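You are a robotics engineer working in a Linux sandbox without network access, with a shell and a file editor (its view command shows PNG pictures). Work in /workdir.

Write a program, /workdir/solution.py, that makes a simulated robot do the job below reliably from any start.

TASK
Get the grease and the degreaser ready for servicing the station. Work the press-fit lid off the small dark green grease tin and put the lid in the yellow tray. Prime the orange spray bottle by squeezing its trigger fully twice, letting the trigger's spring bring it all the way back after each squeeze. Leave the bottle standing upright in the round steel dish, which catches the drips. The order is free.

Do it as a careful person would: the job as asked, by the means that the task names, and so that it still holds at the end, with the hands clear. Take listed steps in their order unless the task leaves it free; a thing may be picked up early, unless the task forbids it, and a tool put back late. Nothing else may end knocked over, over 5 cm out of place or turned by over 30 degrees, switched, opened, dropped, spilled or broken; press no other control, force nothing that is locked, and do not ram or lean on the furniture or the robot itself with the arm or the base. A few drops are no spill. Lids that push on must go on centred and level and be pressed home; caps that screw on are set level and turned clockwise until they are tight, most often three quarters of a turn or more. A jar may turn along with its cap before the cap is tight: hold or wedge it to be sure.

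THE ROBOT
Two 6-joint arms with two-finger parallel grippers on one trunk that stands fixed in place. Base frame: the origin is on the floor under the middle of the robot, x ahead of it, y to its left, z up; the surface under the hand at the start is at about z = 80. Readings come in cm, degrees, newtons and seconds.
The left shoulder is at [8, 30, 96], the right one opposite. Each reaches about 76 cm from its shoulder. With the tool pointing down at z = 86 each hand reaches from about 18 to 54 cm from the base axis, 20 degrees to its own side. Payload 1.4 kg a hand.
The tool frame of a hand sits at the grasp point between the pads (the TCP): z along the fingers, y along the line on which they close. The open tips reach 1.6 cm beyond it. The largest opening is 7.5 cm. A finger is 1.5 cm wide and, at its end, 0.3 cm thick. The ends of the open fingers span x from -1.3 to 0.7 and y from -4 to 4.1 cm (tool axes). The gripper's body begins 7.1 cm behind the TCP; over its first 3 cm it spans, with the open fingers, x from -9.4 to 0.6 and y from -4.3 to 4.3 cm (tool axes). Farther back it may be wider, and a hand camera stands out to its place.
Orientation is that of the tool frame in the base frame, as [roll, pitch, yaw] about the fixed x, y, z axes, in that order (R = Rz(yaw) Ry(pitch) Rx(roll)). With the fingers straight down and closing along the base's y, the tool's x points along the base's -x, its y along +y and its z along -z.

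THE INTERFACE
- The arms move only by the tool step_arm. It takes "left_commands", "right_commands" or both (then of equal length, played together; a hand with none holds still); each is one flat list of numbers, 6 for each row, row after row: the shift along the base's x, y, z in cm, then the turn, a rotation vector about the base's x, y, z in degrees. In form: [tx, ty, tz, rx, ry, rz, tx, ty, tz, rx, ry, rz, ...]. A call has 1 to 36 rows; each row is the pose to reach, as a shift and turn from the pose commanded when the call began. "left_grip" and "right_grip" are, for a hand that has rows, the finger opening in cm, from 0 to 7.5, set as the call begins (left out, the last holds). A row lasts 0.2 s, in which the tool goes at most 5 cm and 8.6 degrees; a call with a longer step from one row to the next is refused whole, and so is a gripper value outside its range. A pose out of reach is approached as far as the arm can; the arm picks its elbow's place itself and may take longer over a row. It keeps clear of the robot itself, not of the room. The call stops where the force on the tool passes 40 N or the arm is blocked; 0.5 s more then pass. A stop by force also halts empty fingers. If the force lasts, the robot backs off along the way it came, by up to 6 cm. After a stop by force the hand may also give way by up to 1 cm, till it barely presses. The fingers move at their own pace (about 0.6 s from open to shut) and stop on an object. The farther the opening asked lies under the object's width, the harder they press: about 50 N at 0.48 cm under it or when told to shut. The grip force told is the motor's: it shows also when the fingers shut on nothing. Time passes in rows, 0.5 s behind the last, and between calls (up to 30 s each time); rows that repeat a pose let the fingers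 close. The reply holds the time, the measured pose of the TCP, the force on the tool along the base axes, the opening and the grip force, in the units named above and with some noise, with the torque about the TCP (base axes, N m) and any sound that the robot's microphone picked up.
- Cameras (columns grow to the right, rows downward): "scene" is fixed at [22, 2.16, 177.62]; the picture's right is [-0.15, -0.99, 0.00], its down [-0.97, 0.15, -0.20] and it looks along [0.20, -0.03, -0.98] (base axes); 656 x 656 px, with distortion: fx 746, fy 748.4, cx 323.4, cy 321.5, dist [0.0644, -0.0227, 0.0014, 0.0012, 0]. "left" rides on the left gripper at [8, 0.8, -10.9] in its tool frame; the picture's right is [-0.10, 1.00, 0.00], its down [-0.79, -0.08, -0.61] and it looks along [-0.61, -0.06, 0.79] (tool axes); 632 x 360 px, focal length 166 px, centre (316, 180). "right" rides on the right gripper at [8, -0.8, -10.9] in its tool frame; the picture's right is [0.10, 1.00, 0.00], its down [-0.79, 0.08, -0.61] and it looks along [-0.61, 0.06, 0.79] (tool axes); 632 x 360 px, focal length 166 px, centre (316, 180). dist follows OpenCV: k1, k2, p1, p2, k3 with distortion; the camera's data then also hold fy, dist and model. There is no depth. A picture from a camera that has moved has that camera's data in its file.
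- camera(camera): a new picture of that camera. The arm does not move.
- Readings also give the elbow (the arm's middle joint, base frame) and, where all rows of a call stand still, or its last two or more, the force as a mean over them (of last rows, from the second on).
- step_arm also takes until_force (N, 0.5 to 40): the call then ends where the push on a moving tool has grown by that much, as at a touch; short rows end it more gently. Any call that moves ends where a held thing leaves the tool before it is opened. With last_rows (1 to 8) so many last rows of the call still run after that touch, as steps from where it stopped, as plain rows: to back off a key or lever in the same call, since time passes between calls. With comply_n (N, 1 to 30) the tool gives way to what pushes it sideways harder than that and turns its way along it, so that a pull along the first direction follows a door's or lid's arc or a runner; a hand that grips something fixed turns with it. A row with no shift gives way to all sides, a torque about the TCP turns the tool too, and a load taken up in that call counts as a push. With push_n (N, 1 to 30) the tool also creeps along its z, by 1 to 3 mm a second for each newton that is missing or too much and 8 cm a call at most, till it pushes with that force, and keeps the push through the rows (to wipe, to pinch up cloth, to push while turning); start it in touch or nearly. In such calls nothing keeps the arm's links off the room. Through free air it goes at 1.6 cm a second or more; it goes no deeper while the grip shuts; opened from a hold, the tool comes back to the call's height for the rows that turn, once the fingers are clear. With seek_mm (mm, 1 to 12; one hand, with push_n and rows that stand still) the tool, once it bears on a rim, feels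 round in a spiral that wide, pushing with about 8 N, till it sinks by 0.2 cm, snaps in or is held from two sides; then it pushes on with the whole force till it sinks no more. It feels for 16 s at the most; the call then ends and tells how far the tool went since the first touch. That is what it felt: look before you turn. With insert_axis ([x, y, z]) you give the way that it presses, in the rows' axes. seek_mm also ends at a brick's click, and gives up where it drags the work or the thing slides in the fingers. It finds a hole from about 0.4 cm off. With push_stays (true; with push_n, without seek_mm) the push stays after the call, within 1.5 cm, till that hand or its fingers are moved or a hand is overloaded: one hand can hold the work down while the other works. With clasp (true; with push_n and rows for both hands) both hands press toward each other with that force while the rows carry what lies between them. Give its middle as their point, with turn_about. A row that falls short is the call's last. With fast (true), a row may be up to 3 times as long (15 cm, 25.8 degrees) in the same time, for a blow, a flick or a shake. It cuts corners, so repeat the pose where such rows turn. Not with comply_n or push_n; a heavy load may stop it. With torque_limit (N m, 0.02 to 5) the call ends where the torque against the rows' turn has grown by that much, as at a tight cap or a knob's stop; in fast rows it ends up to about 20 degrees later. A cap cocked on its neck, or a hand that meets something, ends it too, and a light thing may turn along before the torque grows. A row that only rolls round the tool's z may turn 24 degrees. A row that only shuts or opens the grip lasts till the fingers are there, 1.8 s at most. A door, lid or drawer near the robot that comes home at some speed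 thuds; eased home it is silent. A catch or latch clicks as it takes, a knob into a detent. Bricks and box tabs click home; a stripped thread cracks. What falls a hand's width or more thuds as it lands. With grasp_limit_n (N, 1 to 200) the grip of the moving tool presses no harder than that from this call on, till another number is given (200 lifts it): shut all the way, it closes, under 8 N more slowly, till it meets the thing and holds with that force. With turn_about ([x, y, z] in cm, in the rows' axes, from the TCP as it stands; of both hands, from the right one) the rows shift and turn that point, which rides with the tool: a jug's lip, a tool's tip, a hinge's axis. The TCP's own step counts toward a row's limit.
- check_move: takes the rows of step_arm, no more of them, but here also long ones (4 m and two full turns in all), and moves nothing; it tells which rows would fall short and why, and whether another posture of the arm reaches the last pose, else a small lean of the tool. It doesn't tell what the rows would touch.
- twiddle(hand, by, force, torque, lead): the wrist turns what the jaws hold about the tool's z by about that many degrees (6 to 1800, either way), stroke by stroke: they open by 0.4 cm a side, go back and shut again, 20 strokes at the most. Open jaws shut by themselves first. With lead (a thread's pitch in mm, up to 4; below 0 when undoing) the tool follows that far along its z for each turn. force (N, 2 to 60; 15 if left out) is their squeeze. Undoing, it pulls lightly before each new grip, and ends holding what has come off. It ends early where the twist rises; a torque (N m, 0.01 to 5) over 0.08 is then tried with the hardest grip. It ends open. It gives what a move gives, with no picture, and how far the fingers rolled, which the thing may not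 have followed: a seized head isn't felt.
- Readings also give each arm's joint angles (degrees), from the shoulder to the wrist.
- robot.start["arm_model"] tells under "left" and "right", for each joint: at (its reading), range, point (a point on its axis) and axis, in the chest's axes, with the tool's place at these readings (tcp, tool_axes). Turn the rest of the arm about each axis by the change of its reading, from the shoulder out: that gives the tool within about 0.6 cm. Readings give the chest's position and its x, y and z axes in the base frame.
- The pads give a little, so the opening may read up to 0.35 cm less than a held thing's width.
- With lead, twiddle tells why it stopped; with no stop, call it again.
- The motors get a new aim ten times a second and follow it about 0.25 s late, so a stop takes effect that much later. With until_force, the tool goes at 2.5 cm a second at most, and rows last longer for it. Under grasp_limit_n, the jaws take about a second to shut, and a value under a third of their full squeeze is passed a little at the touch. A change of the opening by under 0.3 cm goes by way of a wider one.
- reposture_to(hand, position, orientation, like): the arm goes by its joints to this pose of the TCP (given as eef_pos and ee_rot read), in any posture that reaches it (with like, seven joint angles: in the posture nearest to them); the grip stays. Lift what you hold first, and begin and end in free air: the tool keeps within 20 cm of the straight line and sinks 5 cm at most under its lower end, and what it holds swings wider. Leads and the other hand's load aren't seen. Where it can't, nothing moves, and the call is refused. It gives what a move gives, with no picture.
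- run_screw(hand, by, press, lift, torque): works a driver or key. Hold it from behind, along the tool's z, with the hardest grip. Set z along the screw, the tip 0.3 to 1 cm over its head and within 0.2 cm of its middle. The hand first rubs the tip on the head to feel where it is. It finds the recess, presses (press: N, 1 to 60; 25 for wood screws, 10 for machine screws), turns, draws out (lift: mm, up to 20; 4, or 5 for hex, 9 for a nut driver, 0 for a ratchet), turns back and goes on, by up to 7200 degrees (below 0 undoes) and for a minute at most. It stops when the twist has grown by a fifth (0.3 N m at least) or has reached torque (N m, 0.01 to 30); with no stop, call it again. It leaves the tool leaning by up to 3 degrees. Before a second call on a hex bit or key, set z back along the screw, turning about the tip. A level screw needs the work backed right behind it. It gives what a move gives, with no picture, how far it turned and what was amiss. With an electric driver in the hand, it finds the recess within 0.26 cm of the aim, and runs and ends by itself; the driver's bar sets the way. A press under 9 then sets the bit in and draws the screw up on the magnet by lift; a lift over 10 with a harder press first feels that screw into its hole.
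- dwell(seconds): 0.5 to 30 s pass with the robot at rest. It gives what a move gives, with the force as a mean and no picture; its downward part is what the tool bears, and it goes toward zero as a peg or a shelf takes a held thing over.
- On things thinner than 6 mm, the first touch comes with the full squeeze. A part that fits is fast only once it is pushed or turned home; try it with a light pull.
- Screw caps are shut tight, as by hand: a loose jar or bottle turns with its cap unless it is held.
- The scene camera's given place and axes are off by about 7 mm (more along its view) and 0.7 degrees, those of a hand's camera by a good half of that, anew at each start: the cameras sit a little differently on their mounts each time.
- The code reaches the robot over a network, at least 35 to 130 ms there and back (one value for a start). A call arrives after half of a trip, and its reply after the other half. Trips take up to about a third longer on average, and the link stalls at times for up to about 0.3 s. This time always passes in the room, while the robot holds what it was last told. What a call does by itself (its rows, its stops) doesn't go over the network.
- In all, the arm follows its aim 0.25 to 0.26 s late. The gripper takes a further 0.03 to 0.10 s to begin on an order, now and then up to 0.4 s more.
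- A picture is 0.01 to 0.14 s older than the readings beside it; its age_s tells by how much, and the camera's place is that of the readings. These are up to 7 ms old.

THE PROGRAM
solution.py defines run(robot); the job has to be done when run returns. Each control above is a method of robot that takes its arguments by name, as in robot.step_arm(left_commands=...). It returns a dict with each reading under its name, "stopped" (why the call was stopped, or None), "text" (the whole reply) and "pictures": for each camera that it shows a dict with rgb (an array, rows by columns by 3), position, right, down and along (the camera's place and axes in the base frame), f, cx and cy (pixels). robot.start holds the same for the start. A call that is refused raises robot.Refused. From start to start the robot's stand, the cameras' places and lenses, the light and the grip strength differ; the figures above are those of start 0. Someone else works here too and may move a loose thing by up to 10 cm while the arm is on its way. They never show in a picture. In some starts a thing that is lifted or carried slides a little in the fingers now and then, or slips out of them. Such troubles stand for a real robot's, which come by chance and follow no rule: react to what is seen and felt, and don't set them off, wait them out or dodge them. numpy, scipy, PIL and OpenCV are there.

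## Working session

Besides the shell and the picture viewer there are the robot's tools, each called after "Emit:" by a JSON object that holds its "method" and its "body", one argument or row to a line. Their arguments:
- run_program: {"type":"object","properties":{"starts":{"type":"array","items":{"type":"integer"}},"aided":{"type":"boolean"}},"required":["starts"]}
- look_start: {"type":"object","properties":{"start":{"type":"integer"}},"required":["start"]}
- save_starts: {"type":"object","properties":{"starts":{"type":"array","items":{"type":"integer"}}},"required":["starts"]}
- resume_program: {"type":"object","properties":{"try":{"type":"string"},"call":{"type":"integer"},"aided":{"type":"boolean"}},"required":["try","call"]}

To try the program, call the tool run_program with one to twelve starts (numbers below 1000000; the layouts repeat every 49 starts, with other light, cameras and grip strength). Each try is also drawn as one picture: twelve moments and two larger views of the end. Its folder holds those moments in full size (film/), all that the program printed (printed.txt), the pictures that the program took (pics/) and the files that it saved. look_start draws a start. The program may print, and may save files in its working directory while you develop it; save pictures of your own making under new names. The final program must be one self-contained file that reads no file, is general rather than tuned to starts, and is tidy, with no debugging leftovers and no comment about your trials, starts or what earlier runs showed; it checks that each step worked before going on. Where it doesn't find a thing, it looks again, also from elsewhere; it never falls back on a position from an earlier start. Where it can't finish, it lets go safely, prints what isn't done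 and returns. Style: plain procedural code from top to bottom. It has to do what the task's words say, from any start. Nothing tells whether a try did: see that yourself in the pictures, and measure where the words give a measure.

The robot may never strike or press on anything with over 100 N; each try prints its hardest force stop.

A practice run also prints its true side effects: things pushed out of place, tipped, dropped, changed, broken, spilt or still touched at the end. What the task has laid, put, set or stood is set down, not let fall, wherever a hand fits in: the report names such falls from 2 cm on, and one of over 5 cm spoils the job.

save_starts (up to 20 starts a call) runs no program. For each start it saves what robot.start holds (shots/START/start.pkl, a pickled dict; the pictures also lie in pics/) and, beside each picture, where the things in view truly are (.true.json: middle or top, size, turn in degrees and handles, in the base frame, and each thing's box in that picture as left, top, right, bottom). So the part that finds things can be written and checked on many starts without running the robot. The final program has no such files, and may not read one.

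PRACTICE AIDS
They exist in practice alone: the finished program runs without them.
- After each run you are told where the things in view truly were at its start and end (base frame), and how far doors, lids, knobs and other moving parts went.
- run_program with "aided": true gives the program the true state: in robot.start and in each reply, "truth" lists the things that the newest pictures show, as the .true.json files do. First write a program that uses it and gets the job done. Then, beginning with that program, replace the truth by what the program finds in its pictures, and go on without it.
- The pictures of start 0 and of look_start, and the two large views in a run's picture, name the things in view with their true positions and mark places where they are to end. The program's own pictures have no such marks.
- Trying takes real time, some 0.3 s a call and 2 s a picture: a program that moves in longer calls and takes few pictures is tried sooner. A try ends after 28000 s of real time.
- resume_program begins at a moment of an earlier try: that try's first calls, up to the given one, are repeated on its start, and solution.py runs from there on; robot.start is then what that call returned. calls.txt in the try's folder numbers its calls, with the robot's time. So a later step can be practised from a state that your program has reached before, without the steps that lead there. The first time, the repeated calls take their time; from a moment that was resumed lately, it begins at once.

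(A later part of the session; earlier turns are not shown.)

```bash
cd /workdir/dev; sed -E 's/  +/ /g' ../runs/047_start131/dbg.txt | awk '/^grip r/{c++} c==1' | grep -v "^('deg\|^ l t" | cut -c1-185 | head -46; cd ../runs;  for d in 047_start*; do echo $d blocked $(grep -c "^note.*blocked" $d/dbg.txt) clicks $(grep -c "^squeeze.*click" $d/dbg.txt) gaps $(grep -c " gap " $d/dbg.txt) $(grep "^squeeze" $d/dbg.txt | grep -o " w [0-9.]*" | tr '\n' ' ') $(grep -o "heard: [a-z, ]*" $d/dbg.txt | sort | uniq -c | tr '\n' ' '); done
```

```text
grip r t 34.4 p [51.06, -5.09, 93.2] F [-2.6, -2.7, 0.8] w 3.17 34.7 q [41, 27, 122, -46, 133, 7] 
see#8 t 34.4 r bottle [50.45 -5.37 78.53] [4.36 0.95] 88 | 0.73 d 0.3 tip [ 0.02 -1.08 14.54] w 3.17 
mv r 36.1 n 2 by [-0.11 -0.14 1.36] [-0.1 -1. 0. ] lag [ 0.1 0.1 1.3 0.4 -1.4 0.2] p [50.92 -5.08 93.25] q [41.2, 26.3, 121.8, -44.9, 132.7, 7.1] w 3.17
mv r 37.4 n 3 by [ 0.03 -0.15 2.81] [ 0.1 -1.5 0. ] lag [ 0.8 0.5 3.9 3.7 -5.3 -0.4] p [50.26 -5.64 93.51] q [41.2, 23.7, 122.0, -39.5, 132.3, 5.8] w 3.16
mv r 39.2 n 6 by [0.69 0.41 7.55] [ 3.3 -3.9 -0.6] lag [ 0.8 0.6 5.6 6.4 -7.6 -0.9] p [50.93 -5.34 99.32] q [41.1, 17.6, 116.4, -29.9, 132.3, 5.1] w 3.16
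see#9 t 39.2 r bottle [50.4 -6.21 84.75] [5.02 3.28] 89 | 0.71 d 0.4 tip [ 0. -0.83 14.44] w 3.16 
watch 0.61 0.46 [ 51.25 -22.5 80. ] 
mv r 43.8 n 12 by [ 2.52 -17.26 1.67] [ 2.2 -1.7 -0.5] lag [ 0.8 0.3 5.3 2.9 -9.8 0.1] p [ 53.54 -22.31 101.29] q [14.8, 3.9, 128.5, -30.8, 107.6, 4.6] w 3.16
see#11 t 43.8 r bottle [ 52.89 -21.76 86.72] [ 5.62 -2.28] 87 | 0.71 d 0.0 tip [-0.01 -0.8 14.43] w 3.16 
watch 0.58 0.47 [ 51.75 -23. 80. ] 
mv r 50.1 n 9 by [ -0.77 -0.4 -12.21] [-5.9 7.5 1.5] lag [ 0.3 0. 0.2 -0.3 -0.2 -0.4] p [ 53.22 -22.4 94.26] q [14.4, 14.9, 138.2, -53.8, 105.6, 1.0] w 3.16
see#13 t 50.1 r bottle [ 52.55 -22.52 79.67] [5.26 0.5 ] 89 | 0.71 d 0.5 tip [-0.03 -0.92 14.48] w 3.16 
mv r 52.2 n 1 by [0. 0. 0.] [0 0 0] lag [ 0.3 0.1 0.1 -0.3 -0.1 -0.1] p [ 53.26 -22.45 94.27] q [14.5, 15.0, 138.1, -53.8, 106.0, 1.0] w 3.46
see#14 t 52.2 r bottle [ 52.59 -22.48 79.63] [5.67 0.19] 89 | 0.64 d 0.1 tip [-0.05 -0.81 14.55] w 3.46 
mv r 53.7 n 1 by [0. 0. 0.] [0 0 0] lag [ 0.2 0.1 0.1 -0.3 -0.1 0. ] p [ 53.36 -22.49 94.34] q [14.4, 15.0, 137.9, -53.7, 105.9, 1.1] w 4.19
see#15 t 53.7 r bottle [ 52.64 -22.54 79.6 ] [5.37 0.09] 89 | 0.69 d 0.1 tip [-0. -0.92 14.64] w 4.19 
mv r 55.1 n 1 by [-0.59 0.02 0.09] [0. 0. 0.] lag [-0.3 0.1 0.2 -0.3 -0.2 -0.1] p [ 53.2 -22.45 94.28] q [14.5, 14.8, 138.3, -53.7, 105.9, 1.1] w 4.19
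mv r 55.9 n 1 by [-1.12 -0. 0.26] [ 0. -0.1 -0.1] lag [-0.4 0.1 0. -0.3 0.1 -0.2] p [ 52.18 -22.46 94.76] q [14.9, 12.3, 140.5, -53.9, 106.3, 1.1] w 4.19
mv r 56.8 n 1 by [-0.89 0.03 -0.1 ] [-0. 0.3 -0.1] lag [-0.2 0. 0.3 0. -0.3 0. ] p [ 51.16 -22.39 94.41] q [15.8, 11.0, 142.6, -54.0, 107.5, 1.1] w 4.19
mv r 57.6 n 1 by [-0.76 -0.01 0.39] [ 0.4 -0.3 0.2] lag [-0.2 0.1 0.1 0.1 0.1 0. ] p [ 50.39 -22.44 94.98] q [15.9, 8.7, 144.4, -54.1, 107.4, 1.2] w 4.19
mv r 58.6 n 1 by [-0.98 0.07 -0.02] [ 0. 0.3 -0. ] lag [-0.2 0.1 0.4 0.3 -0.1 -0.1] p [ 49.35 -22.34 94.68] q [16.6, 7.2, 146.5, -54.2, 108.1, 1.3] w 4.19
mv r 59.9 n 3 by [-5.87 0.15 1.2 ] [ 0.2 -0.2 -0.1] lag [-0.3 -0.1 -0.1 0.1 0.6 -0.1] p [ 43.59 -22.07 96.38] q [21.3, -8.2, 157.0, -49.9, 112.8, 2.2] w 4.19
mv r 61.3 n 4 by [-10.59 -3. 2.62] [0. 0. 0.] lag [-0.2 0. -0.3 -0.1 0.8 -0.4] p [ 32.87 -25.19 99.18] q [25.6, -56.8, 168.4, -12.7, 116.8, 3.0] w 4.19
mv r 62.6 n 3 by [ 0.13 -8.81 0.82] [1.1 2.1 1.2] lag [ 0.2 0. 0.6 -0.4 -0.8 0.4] p [ 32.64 -33.99 99.07] q [-18.7, -58.6, 165.5, -4.6, 72.3, -3.6] w 4.19
find#16 dish 0.57 [ 51.5 -22.5 80. ] 0.0 
find#17 bottle 0.88 [ 51.11 -23.73 81.4 ] 88 
find#18 dish 0.57 [ 51.5 -22.5 80. ] 0.0 
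find#19 bottle 0.88 [ 51.13 -23.73 81.4 ] 88 
mv r 69.0 n 5 by [ 8.67 12.95 -4.43] [ -0.5 -11.7 -1.3] lag [ 0.1 0.1 0.3 0.3 -0.8 -0.1] p [ 41.45 -21.07 94.99] q [26.6, 2.8, 166.7, -79.5, 118.1, -0.8] w 7.5
find#20 bottle 0.89 [ 51.04 -23.64 81.4 ] 88 
see#21 t 69.0 r bottle [ 53.37 -22.58 79.01] [2.17 0.61] 88 | 0.81 d 1.0 tip [ 0.92 10.97 15.59] w 7.5 
mv r 73.3 n 4 by [ 7.8 0.46 -0.99] [ 0.2 2.2 -0.4] lag [ 0.2 0.1 -0.3 -0. 0.2 -0. ] p [ 49.1 -20.59 94.53] q [20.7, 14.9, 149.9, -73.5, 112.8, 0.2] w 7.5
mv r 74.2 n 1 by [ 0.15 -0.02 -0.53] [-0.3 1. 0.1] lag [ 0.2 -0. -0.1 0. 0.4 0.1] p [ 49.27 -20.55 93.83] q [20.7, 16.2, 149.4, -73.5, 112.8, 0.1] w 7.5
mv r 75.0 n 1 by [-0.02 -0.06 0.17] [0. 0.2 0.1] lag [ 0.2 -0. 0.1 0.1 0.4 0.3] p [ 49.26 -20.61 93.8 ] q [20.6, 16.2, 149.4, -73.3, 112.8, 0.1] w 7.5
mv r 75.8 n 1 by [-0.01 0. 0.2 ] [ 0.1 -0. 0.2] lag [ 0.2 0.1 0.5 0.3 -0.4 -0. ] p [ 49.27 -20.73 93.57] q [20.1, 15.8, 149.4, -72.0, 111.9, 0.3] w 7.5
 settle right [ 0.02 -0.12 -0.43] [ 0.14 -0.82 -0.3 ]
see#22 t 75.8 r bottle [ 53.22 -22.66 79.26] [3.29 0.42] 88 | 0.74 d 0.3 tip [ 1.66 3.23 14.08] w 7.5 
mv r 77.6 n 2 by [ 1.72 -0.06 0.68] [ 0.3 0.3 -0.3] lag [ 0.2 0. 0.3 0.1 -0.2 -0. ] p [ 50.94 -20.72 94.49] q [19.0, 15.8, 145.2, -67.8, 111.0, 0.8] w 7.5
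mv r 78.4 n 1 by [ 0.05 -0.07 -0.24] [-0.1 0.2 0. ] lag [0.2 0. 0.1 0.1 0. 0.1] p [ 50.98 -20.74 94.49] q [19.0, 15.9, 145.1, -67.6, 111.0, 0.7] w 7.5
mv r 79.3 n 1 by [ 0.01 -0.05 -0.24] [-0.1 0.2 0.1] lag [ 0.2 0. -0.1 0.1 0.1 0.1] p [ 51.01 -20.8 94.37] q [19.0, 16.1, 145.1, -67.8, 111.0, 0.7] w 7.5
see#23 t 79.3 r bottle [ 53.06 -22.66 79.39] [3.8 0.38] 88 | 0.71 d 0.2 tip [ 1.65 1.51 14.84] w 7.5 
mv r 80.8 n 2 by [ 1.26 -0.05 -0.06] [-0. 0.1 0. ] lag [ 0.3 0.1 -0.2 -0.1 0.6 0.3] p [ 52.23 -20.9 94.43] q [18.1, 17.9, 142.5, -67.3, 110.3, 0.7] w 7.5
see#24 t 80.8 r bottle [ 53.04 -22.63 79.43] [3.84 0.28] 88 | 0.65 d 0.1 tip [ 1.58 0.28 14.95] w 7.5 
mv r 82.3 n 2 by [ 1.12 0.02 -0.15] [-0.1 0.4 0.2] lag [ 0.2 -0. -0.2 -0.2 0.5 0. ] p [ 53.39 -20.78 94.27] q [17.5, 19.6, 139.6, -65.6, 109.2, 0.7] w 7.5
see#25 t 82.3 r bottle [ 53.1 -22.6 79.51] [3.41 0.3 ] 88 | 0.55 d 0.1 tip [ 1.73 -0.94 14.76] w 7.5 
mv r 84.1 n 1 by [0. 0. 0.] [0 0 0] lag [ 0.2 0. 0.1 0.1 -0.1 0. ] p [ 53.39 -20.82 94.05] q [17.4, 19.6, 139.4, -64.8, 109.1, 0.6] w 6.7
047_start11 blocked 0 clicks 2 gaps 6 w 4.49 w 4.9 4 heard: click 1 heard: pop
047_start127 blocked 0 clicks 2 gaps 5 w 4.29 w 4.34 4 heard: click 1 heard: pop
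047_start128 blocked 0 clicks 2 gaps 4 w 4.57 w 4.6 4 heard: click 1 heard: pop
047_start129 blocked 0 clicks 2 gaps 6 w 4.79 w 4.55 4 heard: click 1 heard: pop
047_start130 blocked 0 clicks 2 gaps 6 w 4.5 w 4.53 4 heard: click 1 heard: pop
047_start131 blocked 0 clicks 2 gaps 4 w 4.54 w 4.52 7 heard: click 1 heard: pop
047_start4 blocked 0 clicks 2 gaps 4 w 4.45 w 4.29 4 heard: click 1 heard: pop
047_start9 blocked 0 clicks 2 gaps 5 w 4.58 w 4.76 4 heard: click 1 heard: pop
```

View /workdir/runs/047_start131/film.png

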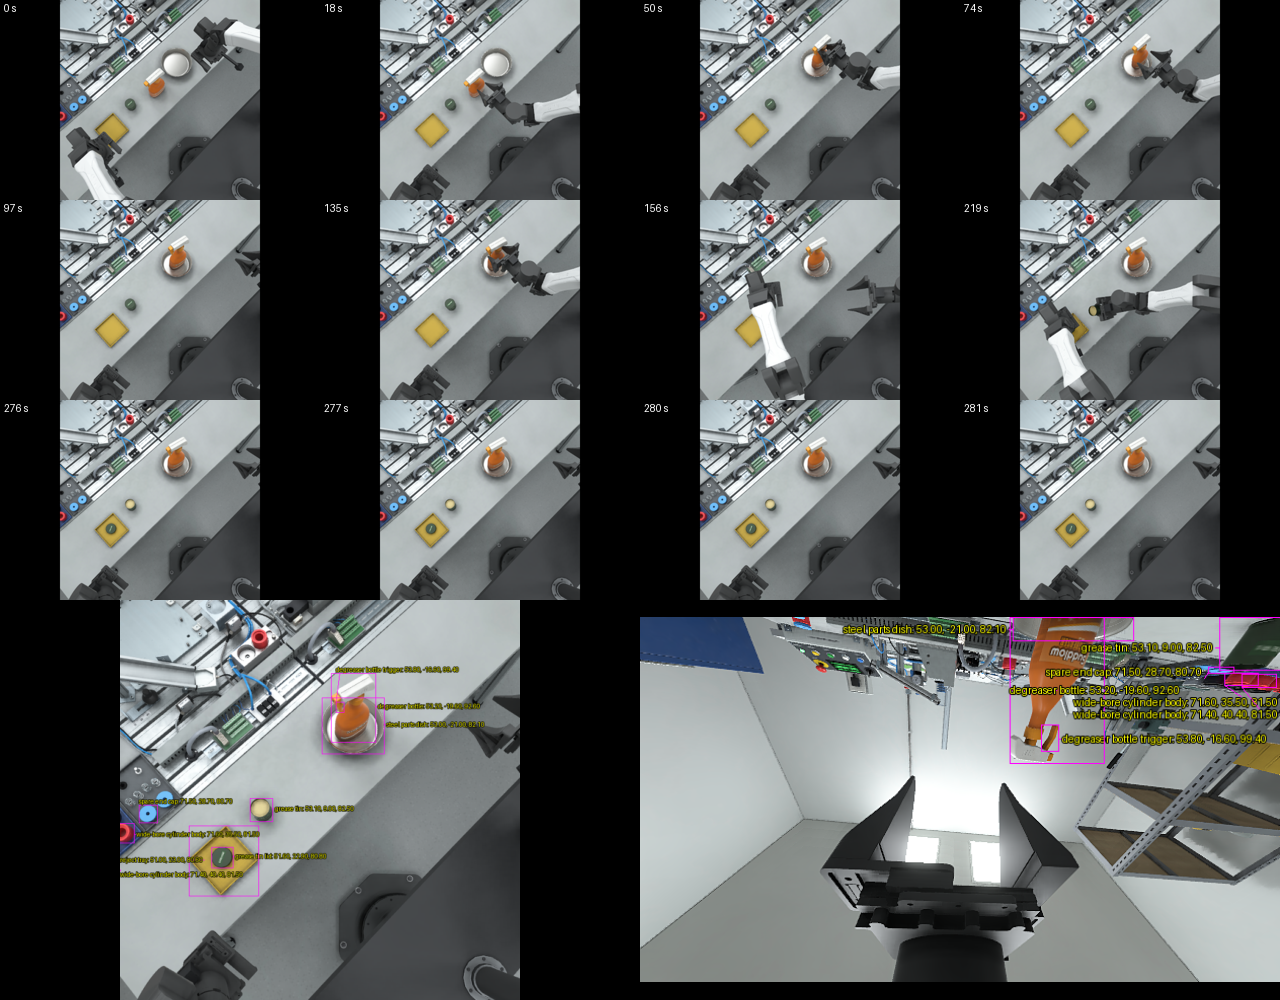

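```bash
cd /workdir; ls dev; wc -l dev/a_vision.py dev/b_arm.py dev/c_main.py; cat dev/c_main.py
```

```text
a_vision.py
a_vision_018.py
a_vision_037.py
a_vision_040.py
a_vision_044.py
a_vision_v1.py
b_arm.py
b_arm_024.py
b_arm_040.py
b_arm_043.py
b_arm_044.py
b_arm_v1.py
bottle_only.sh
c_main.py
c_main_018.py
c_main_020.py
c_main_024.py
c_main_037.py
c_main_040.py
c_main_043.py
c_main_044.py
c_main_v1.py
crop.py
drop_test.sh
ds.txt
e1.py
e2.py
e3.py
e38.py
e39.py
e4.py
e40.py
e5.py
e6.py
e7.py
e8.py
e9.py
ed.py
fing.py
fits.py
full.py
kin.py
lib0.py
mk.py
models.py
ref.pkl
ref_new.pkl
sc.py
scene.py
short.sh
sol_043.py
sol_044.py
sol_047.py
sub.py
t_bot.py
t_clear.py
t_dish.py
t_drift.py
t_first.py
t_fit.py
t_fit2.py
t_fp.py
t_grip.py
t_h.py
t_lid.py
t_lid2.py
t_lock.py
t_m.py
t_off.py
t_r2.py
t_reach.py
t_rel.py
t_sc.py
t_shots.py
t_sq.py
t_sum.py
t_tin.py
t_tin2.py
t_tr.py
t_up.py
t_v.py
t_w2.py
t_watch.py
ut.py
v1.py
vis.py
x_drop.py
x_lift.py
x_low.py
x_tin.py
x_touch.py
zoom.py
  363 dev/a_vision.py
  195 dev/b_arm.py
  574 dev/c_main.py
 1132 total


# Finding things

SHOULDER = {"left": np.array([6.0, 30.0, 0.0]), "right": np.array([6.0, -30.0, 0.0])}
PARK = {"left": ([31, 34, 99], facing(0, 25)), "right": ([33, -34, 100], facing(0, 80))}
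LOOKOUT = {"left": ([30, 14, 104], facing(-15, 10)), "right": ([27, -18, 106], facing(10, 10))}
CANS = {"tin": TIN, "open tin": OPEN_TIN, "lid": LID}

# What has been done, where the things in the hands are to be put down, and how the cameras' and arms' places differ.
known = {"squeezes": 0, "opened": False, "lid laid": False,
         "scene to right": np.zeros(3), "right to left": (np.zeros(3), np.eye(3))}


def bearing(hand, place):
    return np.degrees(np.arctan2(*(place - SHOULDER[hand])[1::-1]))


def distance(hand, place):
    return np.linalg.norm((place - SHOULDER[hand])[:2])


def apart(one, other):
    return np.linalg.norm(one[:2] - other[:2])


def park(robot, hand):
    place, rot = pose(hand)
    if np.linalg.norm(place - PARK[hand][0]) > 4:
        if hand == "right" and place[1] > -28:
            move(robot, hand, [min(place[0], 33), place[1] - 3, max(place[2], 99)], rot)
        move(robot, hand, *PARK[hand])


def not_the_lid(cam):
    """A mask of the other round things of the lid's size: the blue end caps and the open tin."""
    place, rot = known["open tin"]
    mask = colour_mask(cam, "blue").astype("u1")
    return cv2.fillConvexPoly(mask, hull_of(cam, 1.15 * OPEN_TIN[0] @ rot.T + place).astype("i4"), 1) > 0


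def find(cam, thing):
    """The pose of a thing on the bench, or None."""
    if thing == "bottle":
        finds, least = [found for floor in (0, DISH_FLOOR)
                        for found in find_coloured(cam, "orange", BOTTLE, range(0, 360, 15), WHITE_HEAD, 6, floor)
                        if (apart(found[1], known["dish"]) < 7) == (floor > 0)], 0.65
    elif thing == "tray":
        finds, least = find_coloured(cam, "yellow", TRAY, range(-45, 45, 15)), 0.3
    elif thing == "dish":
        finds, least = [find_round(cam, DISH_RINGS, (45, 0), 99)], 0.3
    elif thing == "open tin":
        finds, least = find_coloured(cam, "tan", GREASE), 0.6
    elif thing == "lid":  # by its round edge, because upside down it shows hardly any green
        finds, least = [find_round(cam, LID_RINGS, known["tray"][0], 25, not_the_lid(cam))], 0.6
    else:
        finds, least = find_coloured(cam, "green", TIN), 0.7
    print(f'find#{len(LOG)-1}',thing,*['%.2f %s %s'%f for f in finds],truth({'bottle':'degreaser bottle','tin':'grease tin','open tin':'grease tin','lid':'grease tin lid','tray':'reject tray','dish':'steel parts dish'}[thing])) #DBG
    finds = [found for found in finds if found[0] > least]
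    if not finds:
        return None
    _, place, yaw = max(finds, key=lambda found: found[0])
    return place, turn(yaw * UP)


def survey(robot, thing):
    """Find a thing with the scene camera; failing that, look again past parked arms, then with their cameras."""
    found = find(look(robot, "scene"), thing)
    if found is None:
        for hand in PARK:
            if hand not in cargo:
                park(robot, hand)
        found = find(look(robot, "scene"), thing)
    for hand in LOOKOUT:
        if found is None and hand not in cargo:
            settle(robot, hand, *LOOKOUT[hand], within=1)
            found = find(look(robot, hand), thing)
            park(robot, hand)
    if found is None:
        raise Trouble(f"the {thing} was not found")
    return found


def see(robot, hand, thing, place, rot, half=1.5, lean=2, needed=True):
    """A thing's pose by a hand's camera, within half of the expected one, which stands if none is needed."""
    cam, least = look(robot, hand), 0.45
    if thing == "bottle":
        fit = fit_coloured(cam, "orange", BOTTLE, place, rot, [half] * 3, blades(hand), WHITE_HEAD)
    elif thing == "tray":
        fit = fit_coloured(cam, "yellow", TRAY, place, rot, (half, half, 2), blades(hand), (), (0, -25, 25))
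    else:
        other = [(blade - carried(name)[0]) @ carried(name)[1]
                 for name in cargo if name != hand and cargo[name] == thing for blade in blades(name)]
        fit = fit_can(cam, CANS[thing], place, rot, half, lean, blades(hand), other)
        least = 0.45 if np.linalg.norm(fit[1] - place) < 1 else 0.6
    p,r=pose(hand); s_,p_,r_=fit; LOG[-1][1]['fit']=({'bottle':BOTTLE,'tray':TRAY,**CANS}[thing],p_,r_) #DBG
    print(f'see#{len(LOG)-1} t',now['time_s'],hand[0],thing,p_,r_[:2,2]*57,'%.0f'%np.degrees(np.arctan2(r_[1,0],r_[0,0])),'| %.2f'%s_,'d %.1f'%np.linalg.norm(p_-place),'tip',r_.T@(p+1.6*r[:,2]-p_),'w',opening(hand),*[truth(n) for n in {'bottle':['degreaser bottle','degreaser bottle trigger'],'tin':['grease tin'],'open tin':['grease tin'],'lid':['grease tin lid'],'tray':['reject tray']}[thing]]) #DBG
    if fit[0] >= least:
        return fit[1:]
    if needed:
        raise Trouble(f"the {hand} camera did not find the {thing} where it was expected")
    return place, rot


def check_hold(robot, hand):
    """Look at the thing in a hand and note its hold anew, but for a twist, which hardly shows; gives its slide."""
    expected = carried(hand)
    place, rot = see(robot, hand, cargo[hand], *expected, half=2, lean=4, needed=False)
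    note_hold(hand, cargo[hand], place, rot @ turn(spin_between(rot, expected[1]) @ rot[:, 2] * UP))
    return np.linalg.norm(place - expected[0])


def carry(robot, hand, place, rot, within=0.4, pace=1.5):
    """Bring the thing in a hand to a pose, making up for slides."""
    for _ in range(3):
        settle(robot, hand, *pose_for(hand, place, rot), within=within, pace=pace)
        if check_hold(robot, hand) < 0.6:
            break


# The bottle

# A grasp on the bottle: the tips how far to the nozzle's side, how high and how far past its middle, and how far
# the fingers point down. Pointing down keeps the loaded wrist off its stop, but brings the blades near the head.
COLLAR = 0.1, 14.65, 0.95, 6
TRIGGER = 1.65, 14.85, 0.85, 0
CARRY_HEIGHT = 7


def bottle_grasp(place, rot, grasp, back):
    along, height, depth, dip = grasp
    way = rot[:, 1] * np.sign(rot[:, 1] @ (place - SHOULDER["right"]))
    tool = np.c_[-rot[:, 2], np.cross(rot[:, 2], way), way] @ turn([0, dip, 0])
    return place + along * rot[:, 0] + height * rot[:, 2] + depth * way - (1.6 + back) * tool[:, 2], tool


def reach_bottle(robot, spot, rot, grasp, width):
    """Bring the open fingers round the bottle's neck in stages, checking by camera at each.

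    Gives the bottle's pose as the right hand saw it untouched.
    """
    for _ in range(3):
        move(robot, "right", *bottle_grasp(spot + known["scene to right"], rot, grasp, 11), width=width)
        before, (spot, rot) = spot, survey(robot, "bottle")
        if np.linalg.norm(spot - before) < 1:
            break
    place, rot = see(robot, "right", "bottle", spot + known["scene to right"], rot, half=4.5)
    for back, within in ((4, 0.8), (2.4, 0.3), (1.1, 0.3), (0, 0.3)):
        if back > 2:
            tool = bottle_grasp(place, rot, grasp, back)[1]
        for _ in range(4):
            settle(robot, "right", bottle_grasp(place, rot, grasp, back)[0], tool, pace=0.6 + back / 2)
            place, rot = see(robot, "right", "bottle", place, rot)
            miss = (bottle_grasp(place, rot, grasp, back)[0] - pose("right")[0]) @ tool
            if np.linalg.norm(miss * [0.8, 1, 0.5]) < within:
                break
        if back > 2:
            standing, known["scene to right"] = (place, rot), place - spot
    return standing


def centre_on_bottle(robot, place, rot, grasp):
    """Shift the open fingers till they touch neither the bottle's neck nor its head, dipping them as they go down."""
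    for _ in range(5):
        place, rot = see(robot, "right", "bottle", place, rot, needed=False)
        here, tool = pose("right")
        down, aside, _ = (bottle_grasp(place, rot, grasp, 0)[0] - here) @ tool
        if abs(down) < 0.35 and abs(aside) < 0.25 or now["right_grip_force"] > 5:
            break
        shift(robot, "right", tool @ [down, aside, 0], 4 * max(down - 0.4, 0) * tool[:, 1], pace=0.4)
    return place, rot


def heave_bottle(robot, place, rot):
    """Carry the bottle in few brisk moves: the arm trails so far under it that a slow finish counts as blocked."""
    for _ in range(4):
        here, _ = carried("right")
        if apart(here, place) > 2.5 or here[2] < place[2] - 1.2:
            move(robot, "right", *pose_for("right", place + UP, rot), pace=1.5)
            check_hold(robot, "right")


def set_bottle_down(robot):
    """Lower the bottle, hand its weight over before the fingers open, and draw back."""
    goal, rot = known["bottle"]
    heave_bottle(robot, np.r_[goal[:2], carried("right")[0][2]], rot)
    for lean in (0, 3, 6, 9, 12):  # where the wrist meets its stop, the bottle has to come down leaning away
        here, turned = pose("right")
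        place, tool = pose_for("right", goal, turn(lean * turned[:, 1]) @ rot)
        lowered = np.r_[place - here, spin_between(turned, tool)]
        relieved = lowered + known["empty lag"] - lag("right")
        if shift(robot, "right", relieved[:3], relieved[3:], via=[lowered - [0, 0, 0.5, 0, 0, 0]], pace=0.6):
            break
    borne = lag("right") - known["empty lag"]
    if borne[2] > 1.2:
        shift(robot, "right", -borne[:3], -borne[3:], pace=0.4)
    check_hold(robot, "right")
    place, rot = carried("right")
    for width in (opening("right") + 0.35, 4.2):
        release(robot, "right", width)
        place, rot = centre_on_bottle(robot, place, rot, COLLAR)
    withdraw(robot, "right", 10)


def dish_has_moved(robot):
    """Look for the dish, which the arm may partly hide, and follow it if it clearly shows at another place."""
    cam = look(robot, "scene")
    value = blur(cam["rgb"], 0.7).max(2)
    hand_or_bottle = (value < 0.5 * np.percentile(value, 75)) | colour_mask(cam, "orange")
    stays, moved = find_round(cam, DISH_RINGS, known["dish"], 1), find_round(cam, DISH_RINGS, known["dish"], 13, hand_or_bottle)
    print('watch %.2f %.2f'%(stays[0],moved[0]),moved[1],truth('steel parts dish')) #DBG
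    if moved[0] < max(0.28, stays[0] + 0.06):
        return False
    known["dish"] = moved[1]
    return True


def hover_over_dish(robot, rot):
    """Carry the bottle over the dish, checking that the dish stays put; gives the place on its floor to stand it."""
    lead = -0.8 * rot[:, 0] * [1, 1, 0]  # squeezing draws the bottle back by this
    for _ in range(3):
        goal = known["dish"] + known["scene to right"] + lead
        heave_bottle(robot, goal + CARRY_HEIGHT * UP, rot)
        if not dish_has_moved(robot):
            break
    return goal + DISH_FLOOR * UP


def stand_bottle_in_dish(robot):
    known["dish"], _ = survey(robot, "dish")
    spot, rot = survey(robot, "bottle")
    if apart(spot, known["dish"]) < 3.5:
        return True
    place, rot = reach_bottle(robot, spot, rot, COLLAR, 4.2)
    grip(robot, "right", 0, grasp_limit_n=40, rest=5)
    show('right','grip') #DBG
    if not 2.3 < opening("right") < 3.7:
        raise Trouble("the fingers missed the bottle's collar")
    known["bottle"], known["empty lag"] = (place, rot), lag("right")
    note_hold("right", "bottle", place, rot)
    check_hold(robot, "right")
    for height in (1.5, 3):
        move(robot, "right", *pose_for("right", place + height * UP, rot), pace=1)
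    heave_bottle(robot, place + CARRY_HEIGHT * UP, rot)
    dish_has_moved(robot)
    known["bottle"] = hover_over_dish(robot, rot), rot
    set_bottle_down(robot)
    park(robot, "right")
    return False


def prime_bottle(robot):
    if known["squeezes"] >= 2:
        return True
    known["dish"], _ = survey(robot, "dish")
    place, rot = reach_bottle(robot, *survey(robot, "bottle"), TRIGGER, 7.5)
    while known["squeezes"] < 2:
        grip(robot, "right", 6.7)
        shift(robot, "right", -0.5 * rot[:, 0], pace=0.1, rest=3, width=0, grasp_limit_n=30)
        show('right','squeeze') #DBG
        full = "click" in now["text"] or 4.1 < opening("right") < 5.1
        known["squeezes"] += full
        see(robot, "right", "bottle", place, rot, needed=False) #DBG
        for width in (5.7, 6.2, 6.8, 7.5):
            shift(robot, "right", 0.2 * rot[:, 0], width=width)
        place, rot = centre_on_bottle(robot, place, rot, TRIGGER)
        if not full:
            raise Trouble("the trigger did not go all the way in")
    withdraw(robot, "right", 10)
    park(robot, "right")
    return False


# The tin

# A grasp on the tin or the lid: heading and tilt in its frame, the tips' height, and how far they pass its axis.
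BY_THE_BODY = 90, 96, 1.3, 0.5
TOP_GRIP = 3.95
HAND_OVER_WIDTH = 6.0  # opened wider, the left fingers would touch the right hand


def by_the_top(height=TOP_GRIP):
    return 0, known["tilt"], height, 0


def can_grasp(place, rot, grasp, back=0):
    heading, tilt, height, depth = grasp
    tool = rot @ facing(heading, tilt)
    return place + height * rot[:, 2] - (1.6 - depth + back) * tool[:, 2], tool


def take_can(robot, hand, thing, place, rot, grasp, width, needed=True):
    """Close in on the tin or the lid in stages, checking by camera at each, and grip it."""
    settle(robot, hand, *can_grasp(place, rot, grasp, 7.5), within=1, width=width)
    askew = 12 if thing == "lid" else 5
    place, _ = see(robot, hand, thing, place, rot, 3.5, askew, needed)
    for back, within, half, lean in ((4.5, 0.6, 1.5, askew), (2, 0.35, 1, 2), (0, 0.3, 1, 2)):
        for _ in range(4):
            settle(robot, hand, *can_grasp(place, rot, grasp, back), pace=1)
            place, rot = see(robot, hand, thing, place, rot, half, lean, needed)
            if np.linalg.norm(can_grasp(place, rot, grasp, back)[0] - pose(hand)[0]) < within:
                break
    if thing == "lid":  # it is so low that the fingertips have to rest on what it lies on
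        shift(robot, hand, -(grasp[2] + 0.4) * UP, pace=0.5)
    grip(robot, hand, 0, grasp_limit_n=40, rest=5)
    show(hand,'grip') #DBG
    if not 4.0 < opening(hand) < 4.75:
        raise Trouble(f"the {hand} fingers missed the {thing}")
    note_hold(hand, thing, *see(robot, hand, thing, place, rot, half=1, needed=False))


def tilt_to_reach(place):
    return np.clip(20 + 2.2 * (distance("left", place) - 51), 20, 50)


def pick_up(robot, thing, spot, heading, height=TOP_GRIP):
    """Lift the tin or the lid just off the bench with the left hand."""
    known["tilt"] = tilt_to_reach(spot)
    take_can(robot, "left", thing, spot, turn(heading * UP), by_the_top(height), 6 if thing == "lid" else 7.5)
    place, rot = carried("left")
    known["bench for left"] = place[2]
    if thing != "lid":
        known["left home"] = place + known.setdefault("tin's spot", spot) - spot, rot
    move(robot, "left", *pose_for("left", place + 1.5 * UP, rot), pace=0.8)


def meeting_pose(home, rot, dish):
    """A pose low over the bench that both arms reach, leaning so that the right camera clears the bench."""
    def cost(place):
        excess = [distance("left", place) - 49, distance("right", place) - 64, 27 - (place - dish)[1]]
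        return np.linalg.norm(place - home) + 5 * np.maximum(excess, 0).sum()

    place = min(home + grid((14, 14, 0), 1), key=cost)
    return place + 4.5 * UP, rot @ turn([-30, 0, 0]) @ turn([0, min(known["tilt"] - 32, 0), 0])


def tin_for_left():
    """The pose of the tin in the right hand, as the left arm's readings would have it."""
    place, rot = carried("right")
    return place + known["right to left"][0], known["right to left"][1] @ rot


def pull_lid_off(robot):
    """With the body in the right hand, draw the lid off along the tin's axis with the left."""
    check_hold(robot, "left")
    (place, rot), (there, turned) = carried("left"), carried("right")
    known["right to left"] = place - there, rot @ turned.T
    tips = (pose("left")[0] + 1.6 * pose("left")[1][:, 2] - place) @ rot
    if abs(tips[0]) > 1.4 or tips[2] > 4.7:  # the tin has slid too far for a good hold on its lid
        release(robot, "left", HAND_OVER_WIDTH)
        withdraw(robot, "left", 6)
        take_can(robot, "left", "tin", *tin_for_left(), by_the_top(), HAND_OVER_WIDTH)
    for hand in cargo:
        grip(robot, hand, 0, grasp_limit_n=200)
    commanded, level = dict(aims), {hand: pose(hand)[1] for hand in cargo}
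    for pulled in range(18):
        for hand, way in (("left", rot[:, 2]), ("right", np.zeros(3))):
            shift(robot, hand, way, 0.7 * spin_between(pose(hand)[1], level[hand]), pace=0.5)
        place, turned = carried("left")
        gap = (place - tin_for_left()[0]) @ rot[:, 2]
        print('   gap %.2f'%gap,now['left_force'],opening('left'),opening('right')) #DBG
        if gap > (3.5 if pulled < 12 else 2):
            note_hold("left", "lid", place + LID_SEAT * turned[:, 2], turned)
            cargo["right"], known["opened"] = "open tin", True
            return
    for hand, (place, turned) in commanded.items():
        shift(robot, hand, place - aims[hand][0], spin_between(aims[hand][1], turned), pace=1)
    raise Trouble("the lid did not come off")


def lay_lid_down(robot, needed=True):
    """Lower the lid into the tray till the fingertips are at its floor, and leave it there."""
    tray, rot = known["tray"]
    tool = facing(bearing("left", tray), max(min(known["tilt"], 42), tilt_to_reach(tray)))
    for _ in range(3):
        settle(robot, "left", tray + 10 * UP, tool, within=1.2, pace=2)
        before = tray
        known["tray"] = tray, rot = see(robot, "left", "tray", tray, rot, half=12, needed=needed)
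        if apart(tray, before) < 3:
            break
    for height, within in ((3, 0.6), (TRAY_FLOOR + 0.4, 0.35)):
        tips = np.r_[tray[:2], known["bench for left"] + height]
        settle(robot, "left", tips - 1.6 * tool[:, 2], tool, within=within, pace=1)
    show('left','lid down'); look(robot,'left'); print(truth('grease tin lid')) #DBG
    release(robot, "left", 5.9)
    known["lid laid"] = True
    for rise in (4, 10):
        move(robot, "left", pose("left")[0] + rise * UP, tool, pace=rise / 3)


def put_tin_back(robot):
    """Stand the tin that the left hand holds at its home."""
    home, rot = known["left home"]
    carry(robot, "left", home + 1.5 * UP, rot, pace=1)
    settle(robot, "left", *pose_for("left", home - 0.1 * UP, rot), within=0.3, pace=0.5)
    show('left','tin down'); look(robot,'left'); print(truth('grease tin')) #DBG
    release(robot, "left", 5.4, 7)
    withdraw(robot, "left", 8)
    park(robot, "left")


def hand_tin_back(robot):
    """Pass the tin to the left hand, which can get down to the bench with it held upright."""
    settle(robot, "right", *known["meeting"], within=1, pace=1)
    check_hold(robot, "right")
    take_can(robot, "left", cargo["right"], *tin_for_left(), by_the_top(), HAND_OVER_WIDTH, needed=False)
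    release(robot, "right", 5.2, 7.5)
    withdraw(robot, "right", 9)
    park(robot, "right")


def open_tin(robot):
    if known["opened"] or find(look(robot, "scene"), "open tin"):
        return True
    known["tray"] = survey(robot, "tray")
    dish, _ = survey(robot, "dish")
    spot, _ = survey(robot, "tin")
    heading = (bearing("left", spot) + bearing("right", spot) - 90) / 2
    move(robot, "right", [30, -14, 98], facing(45, 70), width=7.5)
    pick_up(robot, "tin", spot, heading)
    place, rot = meeting_pose(*known["left home"], dish)
    move(robot, "left", *pose_for("left", np.r_[place[:2], carried("left")[0][2]], carried("left")[1]), pace=1.5)
    carry(robot, "left", place, rot, pace=1)
    take_can(robot, "right", "tin", *carried("left"), BY_THE_BODY, 7.5)
    known["meeting"] = place, rot = pose("right")
    pull_lid_off(robot)
    show('right','popped'); look(robot,'right'); print(truth('grease tin')) #DBG
    move(robot, "right", place - 3 * rot[:, 2], rot, pace=1)
    lay_lid_down(robot)
    hand_tin_back(robot)
    put_tin_back(robot)
    return False


def from_tray_middle(place):
    tray, rot = known["tray"]
    return np.abs((place - tray) @ rot)[:2].max()


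def room_at_lid(spot, heading):
    """Below zero where the left hand, so headed, would bring its camera near the tin or a finger onto the tray's wall."""
    ahead, aside, _ = turn(heading * UP).T
    from_tin = [apart(spot - back * ahead, known["open tin"][0]) - 7 for back in (3, 6, 10, 14)]
    from_wall = [abs(from_tray_middle(spot + side * aside) - TRAY_WALL) - 0.7 for side in (-3.3, -2.5, 2.5, 3.3)]
    return min(0, *from_tin, *from_wall)


def put_lid_in_tray(robot):
    """Check that the lid was laid in the tray; where it has fallen, pick it up and lay it there."""
    if "right" in cargo:
        place, rot = known["meeting"]
        move(robot, "right", place - 12 * rot[:, 2] + 2 * UP, rot, pace=1)
        place, rot = carried("right")
        known["open tin"] = place - known["scene to right"], rot
    else:
        known["open tin"] = survey(robot, "open tin")
    known["tray"] = survey(robot, "tray")
    spot, _ = survey(robot, "lid")
    headings = bearing("left", spot) + np.array([0, -15, 15, -30, 30, -45, 45, -60, 60])
    heading = max(headings, key=lambda heading: room_at_lid(spot, heading))
    print('lid room',spot,heading-headings[0],room_at_lid(spot,heading),from_tray_middle(spot)) #DBG
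    if from_tray_middle(spot) < 3.3 and (known["lid laid"] or room_at_lid(spot, heading) < 0):
        return True
    pick_up(robot, "lid", spot, heading, 1.3)
    shift(robot, "left", 5 * UP, pace=1.5)
    lay_lid_down(robot)
    park(robot, "left")
    return False


def return_tin(robot):
    if "right" in cargo:
        hand_tin_back(robot)
    else:
        spot, _ = survey(robot, "open tin")
        if apart(spot, known.setdefault("tin's spot", spot)) < 3:
            return True
        pick_up(robot, "open tin", spot, bearing("left", spot), 3)
    put_tin_back(robot)
    return False


# The job

# Each step, with the one that has to be done before it. The bottle goes first: it stands in the right hand's way.
STEPS = [("stand the bottle in the dish", stand_bottle_in_dish, None),
         ("squeeze the trigger twice", prime_bottle, stand_bottle_in_dish),
         ("take the lid off the tin", open_tin, stand_bottle_in_dish),
         ("put the lid in the tray", put_lid_in_tray, open_tin),
         ("leave the tin standing in its place", return_tin, open_tin)]


def clear_empty_hands(robot):
    for hand in PARK:
        if hand not in cargo and np.linalg.norm(pose(hand)[0] - PARK[hand][0]) > 4:
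            if opening(hand) > 1.2:
                release(robot, hand, min(1.3 * opening(hand), 7.5))
            withdraw(robot, hand, 9)
            park(robot, hand)


def put_down_in_place(robot):
    """Put things where they belong. The open tin alone stays in the right hand, out of the way of a dropped lid."""
    if cargo.get("right") == "bottle":
        set_bottle_down(robot)
    if cargo.get("left") == "lid":
        lay_lid_down(robot, needed=False)
    if len(cargo) == 2:
        del cargo["right"]
        clear_empty_hands(robot)
    if cargo.get("right") == "tin":
        hand_tin_back(robot)
    if "left" in cargo:
        put_tin_back(robot)


def put_down_here(robot):
    for hand in list(cargo):
        height = carried(hand)[0][2] - BENCH
        del cargo[hand]
        shift(robot, hand, -max(height - 0.5, 0) * UP, pace=0.5)


def let_go(robot, ways):
    """Put down what is held in the first of these ways that works, and park the empty hands."""
    for put_down in ways:
        try:
            clear_empty_hands(robot)
            put_down(robot)
            clear_empty_hands(robot)
            return
        except (Trouble, robot.Refused) as why:
            print("While letting go:", why)


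def attempt(robot, step):
    """Repeat a step till it finds, on a fresh look, that its work is done."""
    for _ in range(5):
        try:
            if step(robot):
                return True
        except (Trouble, robot.Refused) as why:
            print("Starting a step anew:", why)
            dump(robot) #DBG
            let_go(robot, 3 * [put_down_in_place] + 3 * [put_down_here])
    return False


def get_ready(robot):
    """Calibrate the hands' cameras, against another background if need be, and park the hands."""
    for hand in PARK:
        if not calibrate(hand, robot.camera(camera=hand)["pictures"][hand]):
            settle(robot, hand, *LOOKOUT[hand], within=1, width=7.5)
            calibrate(hand, robot.camera(camera=hand)["pictures"][hand])
    move(robot, "left", *PARK["left"])
    move(robot, "right", [33, -34, 99], facing(0, 15))
    move(robot, "right", *PARK["right"])
    return True


def run(robot):
    now.update(robot.start)
    aims.update({hand: pose(hand) for hand in PARK})
    done = set()
    if attempt(robot, get_ready):
        for _ in range(2):  # the second round checks that everything still holds
            done = {None}
            for _, step, earlier in STEPS:
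                if earlier in done and attempt(robot, step):
                    done.add(step)
    let_go(robot, 3 * [put_down_here])
    undone = [name for name, step, _ in STEPS if step not in done]
    print("Not done: " + "; ".join(undone) if undone else "The job is done.")
    dump() #DBG
```

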